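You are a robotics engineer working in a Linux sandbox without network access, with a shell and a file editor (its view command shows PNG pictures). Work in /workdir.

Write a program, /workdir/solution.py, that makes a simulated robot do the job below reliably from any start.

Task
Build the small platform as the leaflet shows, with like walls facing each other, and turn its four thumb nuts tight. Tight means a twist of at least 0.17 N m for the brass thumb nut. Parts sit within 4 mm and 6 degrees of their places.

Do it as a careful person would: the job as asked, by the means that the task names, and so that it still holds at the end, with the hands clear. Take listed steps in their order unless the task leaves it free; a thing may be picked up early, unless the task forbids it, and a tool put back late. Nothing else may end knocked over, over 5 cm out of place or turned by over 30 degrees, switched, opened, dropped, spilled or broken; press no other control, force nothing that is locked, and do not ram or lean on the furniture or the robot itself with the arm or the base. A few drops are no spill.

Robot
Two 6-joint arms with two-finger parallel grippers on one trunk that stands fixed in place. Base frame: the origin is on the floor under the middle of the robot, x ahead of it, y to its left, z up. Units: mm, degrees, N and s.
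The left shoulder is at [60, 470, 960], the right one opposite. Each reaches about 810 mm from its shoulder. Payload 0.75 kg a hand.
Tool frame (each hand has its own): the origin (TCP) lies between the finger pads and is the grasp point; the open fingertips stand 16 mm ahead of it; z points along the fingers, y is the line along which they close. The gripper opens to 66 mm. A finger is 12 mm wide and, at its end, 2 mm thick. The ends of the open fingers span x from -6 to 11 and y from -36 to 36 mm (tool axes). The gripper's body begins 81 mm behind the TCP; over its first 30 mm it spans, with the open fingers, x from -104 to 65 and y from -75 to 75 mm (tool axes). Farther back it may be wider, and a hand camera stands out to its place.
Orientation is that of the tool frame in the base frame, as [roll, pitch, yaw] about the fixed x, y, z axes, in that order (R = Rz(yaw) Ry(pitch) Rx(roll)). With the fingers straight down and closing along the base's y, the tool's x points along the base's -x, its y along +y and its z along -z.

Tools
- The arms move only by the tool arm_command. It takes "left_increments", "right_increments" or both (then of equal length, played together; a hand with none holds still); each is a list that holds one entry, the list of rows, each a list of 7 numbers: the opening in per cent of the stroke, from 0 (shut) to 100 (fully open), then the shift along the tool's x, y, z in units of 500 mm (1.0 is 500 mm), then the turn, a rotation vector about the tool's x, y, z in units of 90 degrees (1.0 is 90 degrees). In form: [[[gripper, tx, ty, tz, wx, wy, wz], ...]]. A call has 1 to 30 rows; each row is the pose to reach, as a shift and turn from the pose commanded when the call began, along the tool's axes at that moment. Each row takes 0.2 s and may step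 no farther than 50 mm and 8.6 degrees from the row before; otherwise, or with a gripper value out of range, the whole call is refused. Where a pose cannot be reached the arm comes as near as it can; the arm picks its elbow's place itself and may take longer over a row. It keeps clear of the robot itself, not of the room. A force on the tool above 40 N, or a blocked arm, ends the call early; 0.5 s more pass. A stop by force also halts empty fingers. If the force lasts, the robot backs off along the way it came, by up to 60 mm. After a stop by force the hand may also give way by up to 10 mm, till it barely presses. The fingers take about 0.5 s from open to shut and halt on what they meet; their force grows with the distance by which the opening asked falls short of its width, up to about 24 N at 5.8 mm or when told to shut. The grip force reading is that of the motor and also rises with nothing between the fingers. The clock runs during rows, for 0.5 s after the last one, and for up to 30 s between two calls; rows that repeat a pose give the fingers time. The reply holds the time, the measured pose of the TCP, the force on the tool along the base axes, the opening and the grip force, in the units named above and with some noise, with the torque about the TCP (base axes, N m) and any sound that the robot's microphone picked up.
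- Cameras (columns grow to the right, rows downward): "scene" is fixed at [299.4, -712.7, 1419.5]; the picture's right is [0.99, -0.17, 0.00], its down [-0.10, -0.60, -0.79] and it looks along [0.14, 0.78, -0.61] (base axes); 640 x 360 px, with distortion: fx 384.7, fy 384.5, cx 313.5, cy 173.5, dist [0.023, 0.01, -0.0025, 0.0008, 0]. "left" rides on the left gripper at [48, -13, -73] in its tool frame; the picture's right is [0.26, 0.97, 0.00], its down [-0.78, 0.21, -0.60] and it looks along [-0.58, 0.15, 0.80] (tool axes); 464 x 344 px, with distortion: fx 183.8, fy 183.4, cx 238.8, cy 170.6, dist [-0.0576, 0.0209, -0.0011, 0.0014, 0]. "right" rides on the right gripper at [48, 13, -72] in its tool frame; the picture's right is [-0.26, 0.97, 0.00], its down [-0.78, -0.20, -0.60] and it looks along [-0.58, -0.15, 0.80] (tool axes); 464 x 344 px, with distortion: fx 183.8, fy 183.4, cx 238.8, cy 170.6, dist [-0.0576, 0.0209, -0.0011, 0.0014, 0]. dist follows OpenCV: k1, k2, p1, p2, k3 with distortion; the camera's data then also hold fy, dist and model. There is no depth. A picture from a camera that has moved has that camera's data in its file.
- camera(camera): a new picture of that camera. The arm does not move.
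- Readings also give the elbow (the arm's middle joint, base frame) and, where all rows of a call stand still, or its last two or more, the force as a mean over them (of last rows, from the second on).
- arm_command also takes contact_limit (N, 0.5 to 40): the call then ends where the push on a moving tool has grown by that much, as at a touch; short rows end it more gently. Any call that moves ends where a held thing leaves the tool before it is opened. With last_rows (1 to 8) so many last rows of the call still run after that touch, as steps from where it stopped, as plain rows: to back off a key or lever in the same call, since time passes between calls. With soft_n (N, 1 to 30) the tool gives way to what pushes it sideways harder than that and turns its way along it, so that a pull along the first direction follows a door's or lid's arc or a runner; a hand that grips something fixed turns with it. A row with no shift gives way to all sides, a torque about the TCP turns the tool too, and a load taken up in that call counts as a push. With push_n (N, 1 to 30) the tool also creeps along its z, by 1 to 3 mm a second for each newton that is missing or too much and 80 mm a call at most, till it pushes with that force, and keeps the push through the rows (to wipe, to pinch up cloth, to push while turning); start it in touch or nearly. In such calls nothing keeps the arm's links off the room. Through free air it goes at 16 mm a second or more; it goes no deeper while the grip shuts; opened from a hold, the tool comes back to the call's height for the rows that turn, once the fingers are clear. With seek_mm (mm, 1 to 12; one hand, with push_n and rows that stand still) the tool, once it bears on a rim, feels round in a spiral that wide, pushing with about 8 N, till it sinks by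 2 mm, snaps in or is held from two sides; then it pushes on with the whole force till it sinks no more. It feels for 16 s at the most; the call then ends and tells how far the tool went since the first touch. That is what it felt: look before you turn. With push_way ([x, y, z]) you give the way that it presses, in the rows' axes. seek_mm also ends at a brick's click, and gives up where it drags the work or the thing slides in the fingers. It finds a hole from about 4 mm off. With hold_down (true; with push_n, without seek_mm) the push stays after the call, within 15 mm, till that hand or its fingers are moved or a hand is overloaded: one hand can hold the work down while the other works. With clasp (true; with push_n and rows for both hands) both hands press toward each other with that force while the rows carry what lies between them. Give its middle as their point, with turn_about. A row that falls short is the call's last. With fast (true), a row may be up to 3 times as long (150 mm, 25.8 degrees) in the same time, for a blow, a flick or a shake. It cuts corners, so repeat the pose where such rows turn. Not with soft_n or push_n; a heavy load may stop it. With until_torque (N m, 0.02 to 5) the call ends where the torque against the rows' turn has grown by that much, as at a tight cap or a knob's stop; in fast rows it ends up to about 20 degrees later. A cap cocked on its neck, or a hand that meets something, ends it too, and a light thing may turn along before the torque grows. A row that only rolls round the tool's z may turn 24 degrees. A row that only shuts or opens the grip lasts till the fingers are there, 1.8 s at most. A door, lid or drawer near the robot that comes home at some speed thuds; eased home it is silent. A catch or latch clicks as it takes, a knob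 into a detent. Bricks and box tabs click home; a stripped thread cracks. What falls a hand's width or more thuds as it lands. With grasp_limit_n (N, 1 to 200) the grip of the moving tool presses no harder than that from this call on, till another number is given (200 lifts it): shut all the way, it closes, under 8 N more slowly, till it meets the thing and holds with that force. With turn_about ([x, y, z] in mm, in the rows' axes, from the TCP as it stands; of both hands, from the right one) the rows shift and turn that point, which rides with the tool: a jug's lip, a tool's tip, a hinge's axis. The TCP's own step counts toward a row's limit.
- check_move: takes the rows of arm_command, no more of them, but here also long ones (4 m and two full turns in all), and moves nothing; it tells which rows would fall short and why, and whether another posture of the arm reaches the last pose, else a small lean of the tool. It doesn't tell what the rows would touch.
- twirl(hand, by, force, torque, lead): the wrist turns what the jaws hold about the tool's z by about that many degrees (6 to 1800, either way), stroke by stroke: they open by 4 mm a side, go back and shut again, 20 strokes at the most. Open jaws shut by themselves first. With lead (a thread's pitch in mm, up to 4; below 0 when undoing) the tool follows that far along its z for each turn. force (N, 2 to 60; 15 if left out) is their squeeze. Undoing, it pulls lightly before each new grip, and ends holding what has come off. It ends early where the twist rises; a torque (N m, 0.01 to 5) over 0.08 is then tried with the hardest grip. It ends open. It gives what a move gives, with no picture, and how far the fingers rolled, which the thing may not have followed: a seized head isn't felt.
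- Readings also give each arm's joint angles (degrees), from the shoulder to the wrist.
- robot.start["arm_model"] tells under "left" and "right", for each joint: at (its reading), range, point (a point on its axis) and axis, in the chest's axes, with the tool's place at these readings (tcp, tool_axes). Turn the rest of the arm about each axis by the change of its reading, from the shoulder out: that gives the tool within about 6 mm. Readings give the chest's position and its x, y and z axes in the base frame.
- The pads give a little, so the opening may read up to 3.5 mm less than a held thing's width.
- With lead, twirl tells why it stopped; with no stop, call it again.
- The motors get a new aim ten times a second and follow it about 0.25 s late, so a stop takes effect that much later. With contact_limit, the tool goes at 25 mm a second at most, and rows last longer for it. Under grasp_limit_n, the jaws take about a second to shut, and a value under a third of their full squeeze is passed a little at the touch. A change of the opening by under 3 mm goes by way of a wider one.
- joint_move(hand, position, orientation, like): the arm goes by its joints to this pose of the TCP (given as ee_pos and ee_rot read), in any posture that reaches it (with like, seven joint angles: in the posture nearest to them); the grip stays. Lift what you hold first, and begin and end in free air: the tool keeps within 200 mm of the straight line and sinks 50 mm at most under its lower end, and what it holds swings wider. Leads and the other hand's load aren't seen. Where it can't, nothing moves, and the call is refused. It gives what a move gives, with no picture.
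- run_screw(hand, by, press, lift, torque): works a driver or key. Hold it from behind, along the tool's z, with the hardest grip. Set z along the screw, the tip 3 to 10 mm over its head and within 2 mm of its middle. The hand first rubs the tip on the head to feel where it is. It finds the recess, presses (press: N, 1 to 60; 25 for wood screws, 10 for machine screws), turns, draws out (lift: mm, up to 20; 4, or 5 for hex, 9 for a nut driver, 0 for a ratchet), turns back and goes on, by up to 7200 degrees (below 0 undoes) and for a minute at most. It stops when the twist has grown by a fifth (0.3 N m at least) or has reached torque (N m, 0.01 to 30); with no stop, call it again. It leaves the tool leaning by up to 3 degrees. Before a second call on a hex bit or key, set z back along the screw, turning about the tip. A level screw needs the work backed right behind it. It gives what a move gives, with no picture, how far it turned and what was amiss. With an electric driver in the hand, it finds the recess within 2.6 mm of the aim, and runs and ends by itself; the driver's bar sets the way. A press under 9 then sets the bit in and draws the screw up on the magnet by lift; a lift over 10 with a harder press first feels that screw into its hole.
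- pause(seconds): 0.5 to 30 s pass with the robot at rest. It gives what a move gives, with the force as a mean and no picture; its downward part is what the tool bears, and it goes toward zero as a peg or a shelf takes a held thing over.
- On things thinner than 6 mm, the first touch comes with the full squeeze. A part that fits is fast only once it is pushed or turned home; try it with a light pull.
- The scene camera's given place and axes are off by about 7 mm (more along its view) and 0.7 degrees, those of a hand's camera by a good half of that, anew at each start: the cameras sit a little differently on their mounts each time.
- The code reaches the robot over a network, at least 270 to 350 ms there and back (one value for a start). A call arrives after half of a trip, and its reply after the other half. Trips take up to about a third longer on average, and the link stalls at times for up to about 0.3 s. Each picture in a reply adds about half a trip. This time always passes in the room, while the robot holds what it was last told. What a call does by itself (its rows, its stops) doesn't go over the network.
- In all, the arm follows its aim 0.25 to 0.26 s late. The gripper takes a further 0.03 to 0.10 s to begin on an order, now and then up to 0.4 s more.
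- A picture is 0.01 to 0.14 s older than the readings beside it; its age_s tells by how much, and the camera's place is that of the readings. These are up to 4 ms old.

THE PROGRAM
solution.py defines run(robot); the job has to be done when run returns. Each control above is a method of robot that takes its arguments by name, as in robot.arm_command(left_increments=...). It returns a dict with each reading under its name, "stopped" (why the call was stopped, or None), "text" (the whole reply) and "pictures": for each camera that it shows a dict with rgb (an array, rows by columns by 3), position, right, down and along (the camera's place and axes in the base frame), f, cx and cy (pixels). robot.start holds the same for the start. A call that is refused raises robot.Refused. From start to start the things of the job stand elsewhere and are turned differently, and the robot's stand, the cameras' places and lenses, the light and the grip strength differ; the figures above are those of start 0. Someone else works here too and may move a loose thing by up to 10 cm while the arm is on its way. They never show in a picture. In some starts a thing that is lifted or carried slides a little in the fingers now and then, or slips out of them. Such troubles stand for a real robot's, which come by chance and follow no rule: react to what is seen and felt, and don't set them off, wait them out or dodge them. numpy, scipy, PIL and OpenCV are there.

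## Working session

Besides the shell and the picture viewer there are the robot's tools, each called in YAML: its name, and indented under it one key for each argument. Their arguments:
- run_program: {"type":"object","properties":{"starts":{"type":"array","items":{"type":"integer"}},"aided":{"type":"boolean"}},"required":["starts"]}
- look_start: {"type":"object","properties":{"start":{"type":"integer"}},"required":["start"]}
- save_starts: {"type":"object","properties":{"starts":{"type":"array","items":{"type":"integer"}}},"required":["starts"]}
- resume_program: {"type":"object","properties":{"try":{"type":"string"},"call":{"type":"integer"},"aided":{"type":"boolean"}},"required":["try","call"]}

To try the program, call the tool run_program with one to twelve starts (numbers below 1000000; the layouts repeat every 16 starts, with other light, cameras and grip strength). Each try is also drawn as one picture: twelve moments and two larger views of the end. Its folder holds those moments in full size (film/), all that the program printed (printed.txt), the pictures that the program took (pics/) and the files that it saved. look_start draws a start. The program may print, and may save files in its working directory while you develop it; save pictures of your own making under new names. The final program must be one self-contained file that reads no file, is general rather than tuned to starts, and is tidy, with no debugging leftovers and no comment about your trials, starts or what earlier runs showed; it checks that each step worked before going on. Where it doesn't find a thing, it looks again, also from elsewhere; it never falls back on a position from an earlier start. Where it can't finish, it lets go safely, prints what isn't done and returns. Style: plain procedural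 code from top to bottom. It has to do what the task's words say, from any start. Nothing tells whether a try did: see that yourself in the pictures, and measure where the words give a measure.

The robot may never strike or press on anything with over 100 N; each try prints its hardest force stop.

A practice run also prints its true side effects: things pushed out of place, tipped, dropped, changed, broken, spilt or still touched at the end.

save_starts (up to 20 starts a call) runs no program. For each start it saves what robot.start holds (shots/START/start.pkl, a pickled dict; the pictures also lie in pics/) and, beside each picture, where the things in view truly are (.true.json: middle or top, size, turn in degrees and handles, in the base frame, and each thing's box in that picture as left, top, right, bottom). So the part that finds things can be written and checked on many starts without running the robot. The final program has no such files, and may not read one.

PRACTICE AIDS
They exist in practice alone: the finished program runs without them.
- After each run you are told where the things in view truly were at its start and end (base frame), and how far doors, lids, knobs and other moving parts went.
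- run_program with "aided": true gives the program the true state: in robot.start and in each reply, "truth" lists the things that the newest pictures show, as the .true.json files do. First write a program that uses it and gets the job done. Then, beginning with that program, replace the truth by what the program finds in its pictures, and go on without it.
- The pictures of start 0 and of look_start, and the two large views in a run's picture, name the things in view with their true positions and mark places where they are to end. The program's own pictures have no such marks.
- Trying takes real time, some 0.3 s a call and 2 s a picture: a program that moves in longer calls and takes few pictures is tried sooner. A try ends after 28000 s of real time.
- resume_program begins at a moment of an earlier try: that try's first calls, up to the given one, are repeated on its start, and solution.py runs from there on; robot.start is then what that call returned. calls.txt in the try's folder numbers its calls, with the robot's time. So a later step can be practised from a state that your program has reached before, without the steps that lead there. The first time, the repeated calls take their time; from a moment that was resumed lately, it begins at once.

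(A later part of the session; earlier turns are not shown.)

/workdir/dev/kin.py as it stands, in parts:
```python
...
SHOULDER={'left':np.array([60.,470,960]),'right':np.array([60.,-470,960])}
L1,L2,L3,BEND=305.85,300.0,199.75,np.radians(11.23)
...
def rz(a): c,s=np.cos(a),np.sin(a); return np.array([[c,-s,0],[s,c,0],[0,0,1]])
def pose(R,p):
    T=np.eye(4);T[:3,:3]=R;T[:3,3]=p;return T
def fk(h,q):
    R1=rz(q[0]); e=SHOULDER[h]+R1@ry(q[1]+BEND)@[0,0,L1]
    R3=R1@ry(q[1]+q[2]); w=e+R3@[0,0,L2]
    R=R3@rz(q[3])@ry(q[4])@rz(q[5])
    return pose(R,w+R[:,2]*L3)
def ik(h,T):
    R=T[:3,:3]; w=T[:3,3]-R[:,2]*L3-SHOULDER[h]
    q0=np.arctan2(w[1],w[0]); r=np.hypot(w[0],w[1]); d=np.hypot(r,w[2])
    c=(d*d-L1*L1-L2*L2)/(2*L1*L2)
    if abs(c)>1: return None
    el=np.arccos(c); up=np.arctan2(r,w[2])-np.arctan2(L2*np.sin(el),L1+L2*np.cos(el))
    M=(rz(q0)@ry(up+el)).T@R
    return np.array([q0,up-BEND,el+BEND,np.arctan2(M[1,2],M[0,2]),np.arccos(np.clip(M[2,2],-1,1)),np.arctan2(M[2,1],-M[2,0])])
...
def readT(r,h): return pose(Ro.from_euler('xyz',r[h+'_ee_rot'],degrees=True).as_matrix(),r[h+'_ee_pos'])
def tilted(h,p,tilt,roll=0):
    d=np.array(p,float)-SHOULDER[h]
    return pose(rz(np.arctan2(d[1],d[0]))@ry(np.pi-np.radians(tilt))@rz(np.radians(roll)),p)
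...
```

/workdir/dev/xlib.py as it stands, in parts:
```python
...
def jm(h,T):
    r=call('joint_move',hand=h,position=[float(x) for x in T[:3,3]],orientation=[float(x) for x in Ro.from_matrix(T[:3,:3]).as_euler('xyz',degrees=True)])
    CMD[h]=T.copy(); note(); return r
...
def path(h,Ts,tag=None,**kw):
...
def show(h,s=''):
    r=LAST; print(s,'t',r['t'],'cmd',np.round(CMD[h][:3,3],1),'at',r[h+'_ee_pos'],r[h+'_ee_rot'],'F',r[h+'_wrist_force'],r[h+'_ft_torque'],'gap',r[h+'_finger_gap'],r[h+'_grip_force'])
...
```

View /workdir/v/a.png

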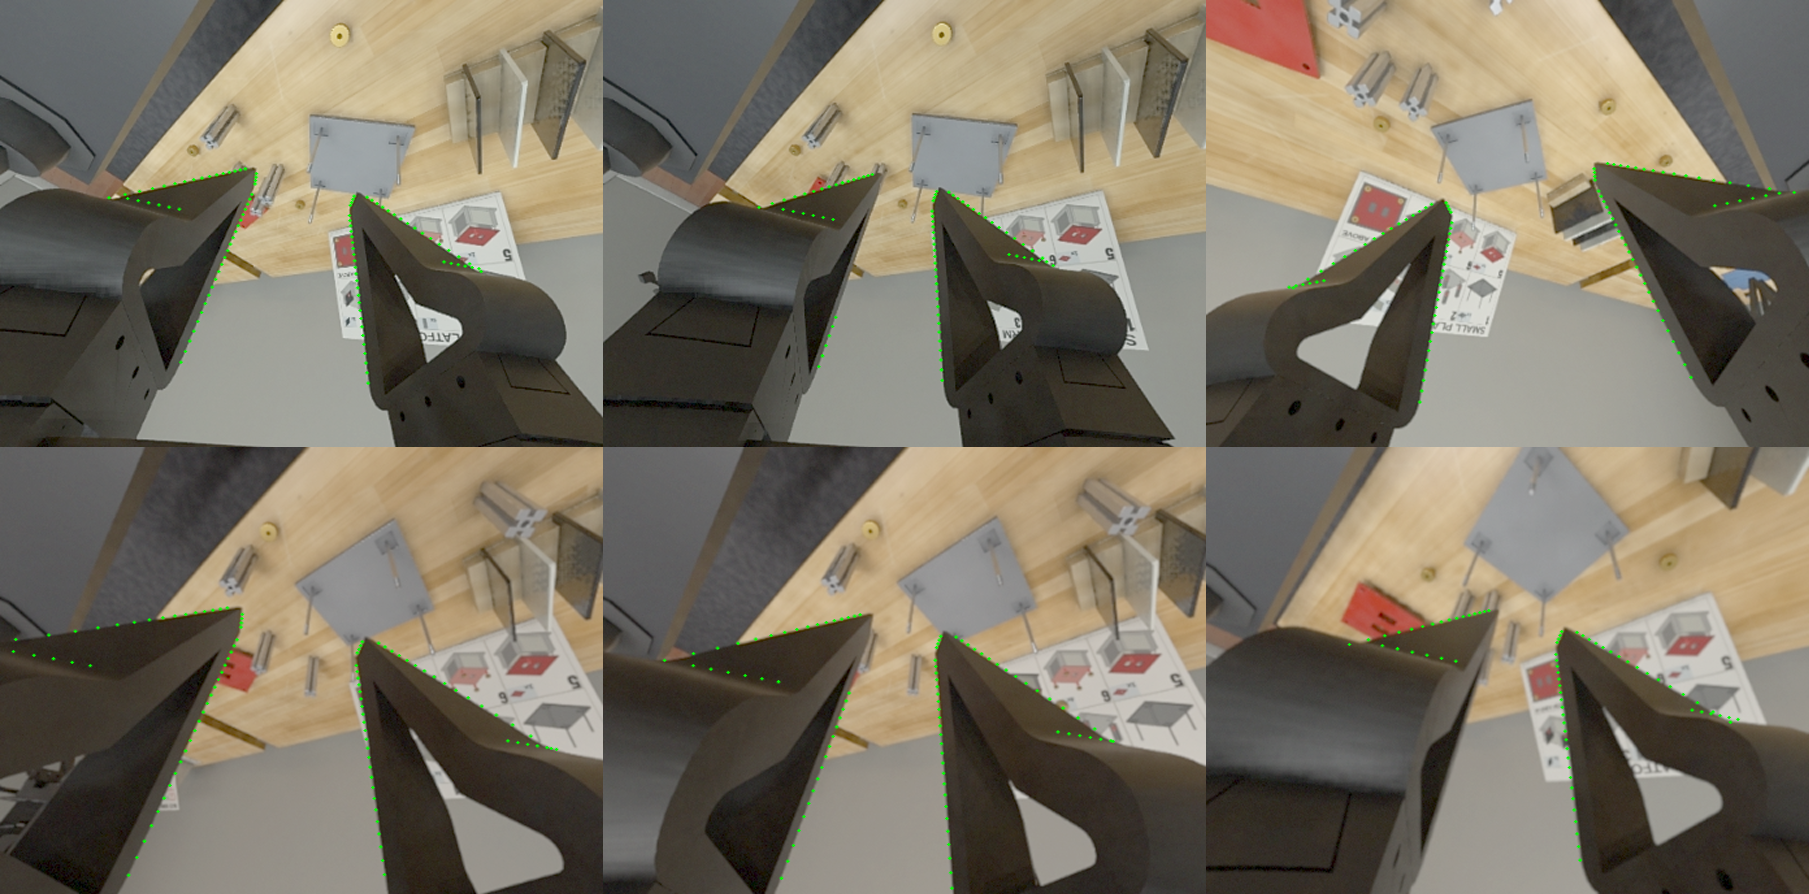

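```bash
cd /workdir
cat > dev/x3.py <<'E'
def jrows(h,a,b):
    n=1
    while True:
        Ts=[fk(h,a+(b-a)*k/n) for k in range(n+1)]
        if all(np.linalg.norm(x[:3,3]-y[:3,3])<45 and np.degrees(Ro.from_matrix(x[:3,:3].T@y[:3,:3]).magnitude())<8.3 for x,y in zip(Ts,Ts[1:])): return Ts[1:]
        n+=1
def polar(h,az,r,z):
    s=1 if h=='right' else -1
    return SHOULDER[h]*[1,1,0]+[r*np.cos(np.radians(az)),s*r*np.sin(np.radians(az)),z]
def main(robot):
    rng=np.random.default_rng(int(abs(robot.start['left_ee_pos'][0]*10)))
    h='left' if robot.start['pictures']['scene']['position'][1]>0 else 'right'
    jm(h,tilted(h,polar(h,0,300,1000),0))
    DB=np.radians([.3,.95,.8,.4,.4,.5])
    for i in range(36):
        while True:
            t=rng.choice([0,0,30]); T=tilted(h,polar(h,rng.uniform(-40,-28),rng.uniform(300,680),rng.uniform(810,970)),t,rng.uniform(-40,40)); q=ik(h,T)
            if q is not None and q[1]<1.15 and q[2]>.45: break
        if i==0: path(h,jrows(h,ik(h,CMD[h]),ik(h,tilted(h,polar(h,-30,300,1000),0))))
        path(h,jrows(h,ik(h,CMD[h]),q)+[T],tag=('go',i))
        for m,amps in enumerate([[1.3,-1.2,1.1,-1,.9,-.8,.7,-.6,0],[1.3,1.3,-1.2,-1.2,1.1,1.1,-1,-1,.9,.9,-.8,-.8,.7,.7,-.6,-.6,0],[2.2,-2,1.8,-1.6,1.45,-1.3,1.2,-1.1,1,-.9,.8,-.7,0]]):
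            if m==i%3:
                for k in range(2): path(h,[fk(h,q+DB*a) for a in amps],tag=('dither',i,m,k))
    for d in[0,1,5]:
        T=CMD[h].copy(); T[2,3]+=d; t=LAST['t']; jm(h,T); show(h,'jm %.1f'%(LAST['t']-t))
E
cat dev/kin.py dev/xlib.py dev/x3.py > solution.py
```

```text
(no output)
```

run_program:
  starts: [1,6]
  aided: true

```text
start 1: the program crashed; ended at 26 s after 10 calls; force stops 0; side effects: none; picture: runs/006_start1/film.png
truly, at the start (base frame, mm): platform base middle [498.0, -3.0, 805.0], turned 142.0 degrees; slotted post middle [288.0, -148.0, 790.0], turned -106.0 degrees; slotted post middle [389.0, -251.0, 790.0], turned 4.0 degrees; slotted post middle [439.0, -168.0, 790.0], turned -29.0 degrees; slotted post middle [459.0, -223.0, 790.0], turned -137.0 degrees; white wall panel middle [500.0, 317.0, 795.0], turned -9.0 degrees; black wall panel middle [494.0, 277.0, 795.0], turned -9.0 degrees; black wall panel middle [481.0, 198.0, 795.0], turned -9.0 degrees; white wall panel middle [488.0, 238.0, 795.0], turned -9.0 degrees; top plate middle [467.0, -384.0, 759.0], turned -76.0 degrees; brass thumb nut middle [295.0, 294.0, 748.0], turned -32.0 degrees; brass thumb nut middle [302.0, 88.0, 748.0], turned 166.0 degrees; brass thumb nut middle [293.0, -310.0, 748.0], turned -9.0 degrees; brass thumb nut middle [556.0, -199.0, 748.0], turned -97.0 degrees; plate rest middle [467.0, -384.0, 748.0], turned -76.0 degrees; panel rack middle [491.0, 258.0, 755.0], turned -99.0 degrees
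truly, at the end (base frame, mm): platform base middle [498.0, -3.0, 805.0], turned 142.0 degrees; slotted post middle [288.0, -148.0, 790.0], turned -106.0 degrees; slotted post middle [389.0, -251.0, 790.0], turned 4.0 degrees; slotted post middle [439.0, -168.0, 790.0], turned -29.0 degrees; slotted post middle [459.0, -223.0, 790.0], turned -137.0 degrees; white wall panel middle [500.0, 317.0, 795.0], turned -9.0 degrees; black wall panel middle [494.0, 277.0, 795.0], turned -9.0 degrees; black wall panel middle [481.0, 198.0, 795.0], turned -9.0 degrees; white wall panel middle [488.0, 238.0, 795.0], turned -9.0 degrees; top plate middle [467.0, -384.0, 759.0], turned -76.0 degrees; brass thumb nut middle [295.0, 294.0, 748.0], turned -32.0 degrees; brass thumb nut middle [302.0, 88.0, 748.0], turned 166.0 degrees; brass thumb nut middle [293.0, -310.0, 748.0], turned -9.0 degrees; brass thumb nut middle [556.0, -199.0, 748.0], turned -97.0 degrees; plate rest middle [467.0, -384.0, 748.0], turned -76.0 degrees
Traceback (most recent call last):
  File "solution.py", line 63, in run
    try: main(robot)
         ~~~~^^^^^^^
  File "solution.py", line 87, in main
    for k in range(2): path(h,[fk(h,q+DB*a) for a in amps],tag=('dither',i,m,k))
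                       ~~~~^^^^^^^^^^^^^^^^^^^^^^^^^^^^^^^^^^^^^^^^^^^^^^^^^^^^^
  File "solution.py", line 54, in path
    r=call('arm_command',tag=tag,**{h+'_increments':[rows]},**kw); CMD[h]=X.copy(); note()
  File "solution.py", line 33, in call
    r=getattr(ROB[0],name)(**kw)
Refused: row 2 steps farther than a row can; nothing moved

start 6: the program crashed; ended at 24 s after 10 calls; force stops 0; side effects: none; picture: runs/006_start6/film.png
truly, at the start (base frame, mm): platform base middle [496.0, 74.0, 805.0], turned -93.0 degrees; slotted post middle [583.0, -118.0, 790.0], turned -43.0 degrees; slotted post middle [463.0, -148.0, 790.0], turned -101.0 degrees; slotted post middle [457.0, 272.0, 790.0], turned 50.0 degrees; slotted post middle [318.0, -38.0, 790.0], turned -111.0 degrees; white wall panel middle [587.0, 365.0, 795.0], turned -4.0 degrees; black wall panel middle [584.0, 326.0, 795.0], turned -4.0 degrees; black wall panel middle [579.0, 246.0, 795.0], turned -4.0 degrees; white wall panel middle [582.0, 286.0, 795.0], turned -4.0 degrees; top plate middle [468.0, -317.0, 759.0], turned -66.0 degrees; brass thumb nut middle [471.0, 375.0, 748.0], turned -131.0 degrees; brass thumb nut middle [401.0, 473.0, 748.0], turned -140.0 degrees; brass thumb nut middle [315.0, 18.0, 748.0], turned -22.0 degrees; brass thumb nut middle [638.0, -31.0, 748.0], turned -75.0 degrees; panel rack middle [583.0, 306.0, 755.0], turned -94.0 degrees
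truly, at the end (base frame, mm): platform base middle [496.0, 74.0, 805.0], turned -93.0 degrees; slotted post middle [583.0, -118.0, 790.0], turned -43.0 degrees; slotted post middle [463.0, -148.0, 790.0], turned -101.0 degrees; slotted post middle [457.0, 272.0, 790.0], turned 50.0 degrees; slotted post middle [318.0, -38.0, 790.0], turned -111.0 degrees; white wall panel middle [587.0, 365.0, 795.0], turned -4.0 degrees; black wall panel middle [584.0, 326.0, 795.0], turned -4.0 degrees; black wall panel middle [579.0, 246.0, 795.0], turned -4.0 degrees; white wall panel middle [582.0, 286.0, 795.0], turned -4.0 degrees; top plate middle [468.0, -317.0, 759.0], turned -66.0 degrees; brass thumb nut middle [471.0, 375.0, 748.0], turned -131.0 degrees; brass thumb nut middle [401.0, 473.0, 748.0], turned -140.0 degrees; brass thumb nut middle [315.0, 18.0, 748.0], turned -22.0 degrees; brass thumb nut middle [638.0, -31.0, 748.0], turned -75.0 degrees; panel rack middle [583.0, 306.0, 755.0], turned -94.0 degrees
Traceback (most recent call last):
  File "solution.py", line 63, in run
    try: main(robot)
         ~~~~^^^^^^^
  File "solution.py", line 87, in main
    for k in range(2): path(h,[fk(h,q+DB*a) for a in amps],tag=('dither',i,m,k))
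                       ~~~~^^^^^^^^^^^^^^^^^^^^^^^^^^^^^^^^^^^^^^^^^^^^^^^^^^^^^
  File "solution.py", line 54, in path
    r=call('arm_command',tag=tag,**{h+'_increments':[rows]},**kw); CMD[h]=X.copy(); note()
  File "solution.py", line 33, in call
    r=getattr(ROB[0],name)(**kw)
Refused: row 2 steps farther than a row can; nothing moved
```

```bash
cd /workdir; cat > /tmp/t.py <<'E'
import sys; sys.path.insert(0,'dev')
from kin import *
np.set_printoptions(precision=2,suppress=True,linewidth=200)
for s in[1,6]:
    L=pickle.load(open(f'runs/006_start{s}/log.pkl','rb')); h=list(L[1]['cmd'])[0]
    D=[(e['tag'],ik(h,e['cmd'][h]),ik(h,readT(e['r'],h)),np.array(e['r'][h+'_joint angles'])) for e in L if e['tag']]
    def F(q): 
        R=fk(h,q)[:3,:3]; u=rz(q[0])[:,0]
        return [1,np.sin(q[1]+BEND),np.sin(q[1]+q[2]),R[:,2]@u]
    A=np.array([F(d[1]) for d in D]); Y=np.degrees([d[2]-d[1] for d in D]); k=np.array([d[0][0]=='dither' and d[0][2]>0 for d in D])
    C=np.linalg.lstsq(A[k],Y[k],rcond=None)[0]; print(C); Rr=Y-A@C
    P=np.array([(fk(h,d[2])[:3,3]-fk(h,d[2]-np.radians(r))[:3,3])@rz(d[1][0]) for d,r in zip(D,Rr)])
    for nm,k in[('go',[d[0][0]=='go' for d in D])]+[((m,j),[d[0][2:]==(m,j) for d in D]) for m in range(3) for j in range(2)]: print(nm,np.sqrt((Rr[k]**2).mean(0)),np.sqrt((P[k]**2).mean(0)))
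    a=np.array([d[3] for d in D]); print('quant',[abs(np.exp(2j*np.pi*a[:,j]/(360/4096)).mean()).round(2) for j in range(7)])
E
python3 /tmp/t.py
```

```text
[[ 0.05  0.4   0.23 -0.06 -0.08  0.08]
 [ 0.05  0.36  0.21 -0.06 -0.07  0.07]
 [ 0.05  0.39  0.23 -0.06 -0.08  0.07]
 [ 0.03  0.2   0.12 -0.03 -0.04  0.04]]
go [0.35 0.4  0.29 0.26 0.38 0.43] [1.65 1.83 2.35]
(0, 0) [0.19 0.32 0.46 0.18 0.37 0.17] [0.67 1.06 0.64]
(0, 1) [0.21 0.27 0.17 0.34 0.15 0.26] [0.17 0.68 1.54]
(1, 0) [0.   0.15 0.13 0.13 0.06 0.06] [1.07 0.38 2.7 ]
(1, 1) [0.   0.15 0.13 0.13 0.06 0.06] [1.06 0.38 2.7 ]
(2, 0) [nan nan nan nan nan nan] [nan nan nan]
(2, 1) [nan nan nan nan nan nan] [nan nan nan]
quant [np.float64(0.72), np.float64(0.53), np.float64(1.0), np.float64(0.46), np.float64(0.43), np.float64(0.62), np.float64(0.38)]
[[ 0.    0.38  0.2  -0.11  0.01  0.05]
 [ 0.    0.09  0.05 -0.03  0.    0.01]
 [ 0.    0.34  0.18 -0.1   0.01  0.04]
 [ 0.    0.    0.   -0.    0.    0.  ]]
go [0.34 0.62 0.81 0.14 0.39 0.39] [2.01 2.82 1.95]
(0, 0) [0.15 0.35 0.32 0.27 0.31 0.12] [0.48 2.25 4.73]
(0, 1) [0.16 0.39 0.16 0.11 0.03 0.08] [0.58 1.82 2.63]
(1, 0) [0.01 0.09 0.16 0.   0.07 0.01] [0.61 0.05 0.2 ]
(1, 1) [0.01 0.09 0.16 0.   0.07 0.01] [0.61 0.05 0.2 ]
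(2, 0) [nan nan nan nan nan nan] [nan nan nan]
(2, 1) [nan nan nan nan nan nan] [nan nan nan]
quant [np.float64(0.45), np.float64(0.27), np.float64(1.0), np.float64(0.2), np.float64(0.58), np.float64(0.23), np.float64(0.23)]/tmp/t.py:13: RuntimeWarning: Mean of empty slice.
  for nm,k in[('go',[d[0][0]=='go' for d in D])]+[((m,j),[d[0][2:]==(m,j) for d in D]) for m in range(3) for j in range(2)]: print(nm,np.sqrt((Rr[k]**2).mean(0)),np.sqrt((P[k]**2).mean(0)))
numpy/_core/_methods.py:136: RuntimeWarning: invalid value encountered in divide
  ret = um.true_divide(
```

```bash
cd /workdir; python3 - <<'E'
s=open('dev/x3.py').read()
s=s.replace("[2.2,-2,1.8,-1.6,1.45,-1.3,1.2,-1.1,1,-.9,.8,-.7,0]]","[1.5,-1.4,1.3,-1.2,1.1,-1,.9,-.8,.7,-.6,.5,-.4,0]]").replace("q+DB*a","q+DB*a*([1,1,-1,1,1,1] if m==2 else 1)").replace("range(36)","range(45)")
open('dev/x3.py','w').write(s)
E
cat dev/kin.py dev/xlib.py dev/x3.py > solution.py; sed -i 's/006_/007_/; s/for s in\[1,6\]/for s in[6]/' /tmp/t.py
```

```text
(no output)
```

run_program:
  starts: [6]
  aided: true

```text
start 6: the program ran to its end; ended at 414 s after 140 calls; force stops 0; side effects: none; picture: runs/007_start6/film.png
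truly, at the start (base frame, mm): platform base middle [496.0, 74.0, 805.0], turned -93.0 degrees; slotted post middle [583.0, -118.0, 790.0], turned -43.0 degrees; slotted post middle [463.0, -148.0, 790.0], turned -101.0 degrees; slotted post middle [457.0, 272.0, 790.0], turned 50.0 degrees; slotted post middle [318.0, -38.0, 790.0], turned -111.0 degrees; white wall panel middle [587.0, 365.0, 795.0], turned -4.0 degrees; black wall panel middle [584.0, 326.0, 795.0], turned -4.0 degrees; black wall panel middle [579.0, 246.0, 795.0], turned -4.0 degrees; white wall panel middle [582.0, 286.0, 795.0], turned -4.0 degrees; top plate middle [468.0, -317.0, 759.0], turned -66.0 degrees; brass thumb nut middle [471.0, 375.0, 748.0], turned -131.0 degrees; brass thumb nut middle [401.0, 473.0, 748.0], turned -140.0 degrees; brass thumb nut middle [315.0, 18.0, 748.0], turned -22.0 degrees; brass thumb nut middle [638.0, -31.0, 748.0], turned -75.0 degrees; panel rack middle [583.0, 306.0, 755.0], turned -94.0 degrees
truly, at the end (base frame, mm): platform base middle [496.0, 74.0, 805.0], turned -93.0 degrees; slotted post middle [583.0, -118.0, 790.0], turned -43.0 degrees; slotted post middle [463.0, -148.0, 790.0], turned -101.0 degrees; slotted post middle [457.0, 272.0, 790.0], turned 50.0 degrees; slotted post middle [318.0, -38.0, 790.0], turned -111.0 degrees; white wall panel middle [587.0, 365.0, 795.0], turned -4.0 degrees; black wall panel middle [584.0, 326.0, 795.0], turned -4.0 degrees; black wall panel middle [579.0, 246.0, 795.0], turned -4.0 degrees; white wall panel middle [582.0, 286.0, 795.0], turned -4.0 degrees; top plate middle [468.0, -317.0, 759.0], turned -66.0 degrees; brass thumb nut middle [471.0, 375.0, 748.0], turned -131.0 degrees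; brass thumb nut middle [401.0, 473.0, 748.0], turned -140.0 degrees; brass thumb nut middle [315.0, 18.0, 748.0], turned -22.0 degrees; brass thumb nut middle [638.0, -31.0, 748.0], turned -75.0 degrees; panel rack middle [583.0, 306.0, 755.0], turned -94.0 degrees
jm 1.0 t 411.5 cmd [ 529.  -729.3  960.3] at [526.8, -729.1, 944.5] [-179.6, -2.1, 143.1] F [1.6, -0.6, 0.6] [0.01, 0.05, 0.03] gap 66.2 0.1
jm 1.0 t 412.5 cmd [ 529.  -729.3  961.3] at [526.8, -729.0, 944.5] [-179.6, -2.1, 143.1] F [0.4, 0.2, -0.5] [-0.08, -0.03, 0.01] gap 66.2 0.0
jm 1.0 t 413.5 cmd [ 529.  -729.3  966.3] at [525.6, -728.5, 948.7] [-179.5, -2.3, 143.1] F [-3.2, 0.5, -2.7] [-0.04, -0.05, 0.04] gap 66.2 0.0
```

```bash
cd /workdir; python3 /tmp/t.py
```

```text
[[-0.01  0.21 -0.46  0.51  0.32 -0.58]
 [ 0.06  0.87  0.23 -0.03 -0.13  0.07]
 [-0.01  0.48  0.91 -0.6  -0.35  0.59]
 [ 0.08 -0.05  0.4   0.32  0.   -0.4 ]]
go [0.29 0.74 0.59 0.49 0.33 0.58] [1.84 2.33 4.47]
(0, 0) [0.14 0.23 0.28 0.58 0.28 0.65] [0.55 1.44 1.6 ]
(0, 1) [0.12 0.2  0.36 1.35 0.18 1.4 ] [0.95 1.19 1.93]
(1, 0) [0.06 0.12 0.22 0.81 0.16 0.87] [0.91 0.69 0.98]
(1, 1) [0.04 0.16 0.28 1.08 0.2  1.11] [0.6  0.53 1.62]
(2, 0) [0.1  0.14 0.11 0.47 0.14 0.46] [0.61 0.84 1.11]
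(2, 1) [0.08 0.11 0.14 0.4  0.18 0.43] [0.47 0.69 0.69]
quant [np.float64(0.13), np.float64(0.11), np.float64(1.0), np.float64(0.04), np.float64(0.39), np.float64(0.09), np.float64(0.18)]
```

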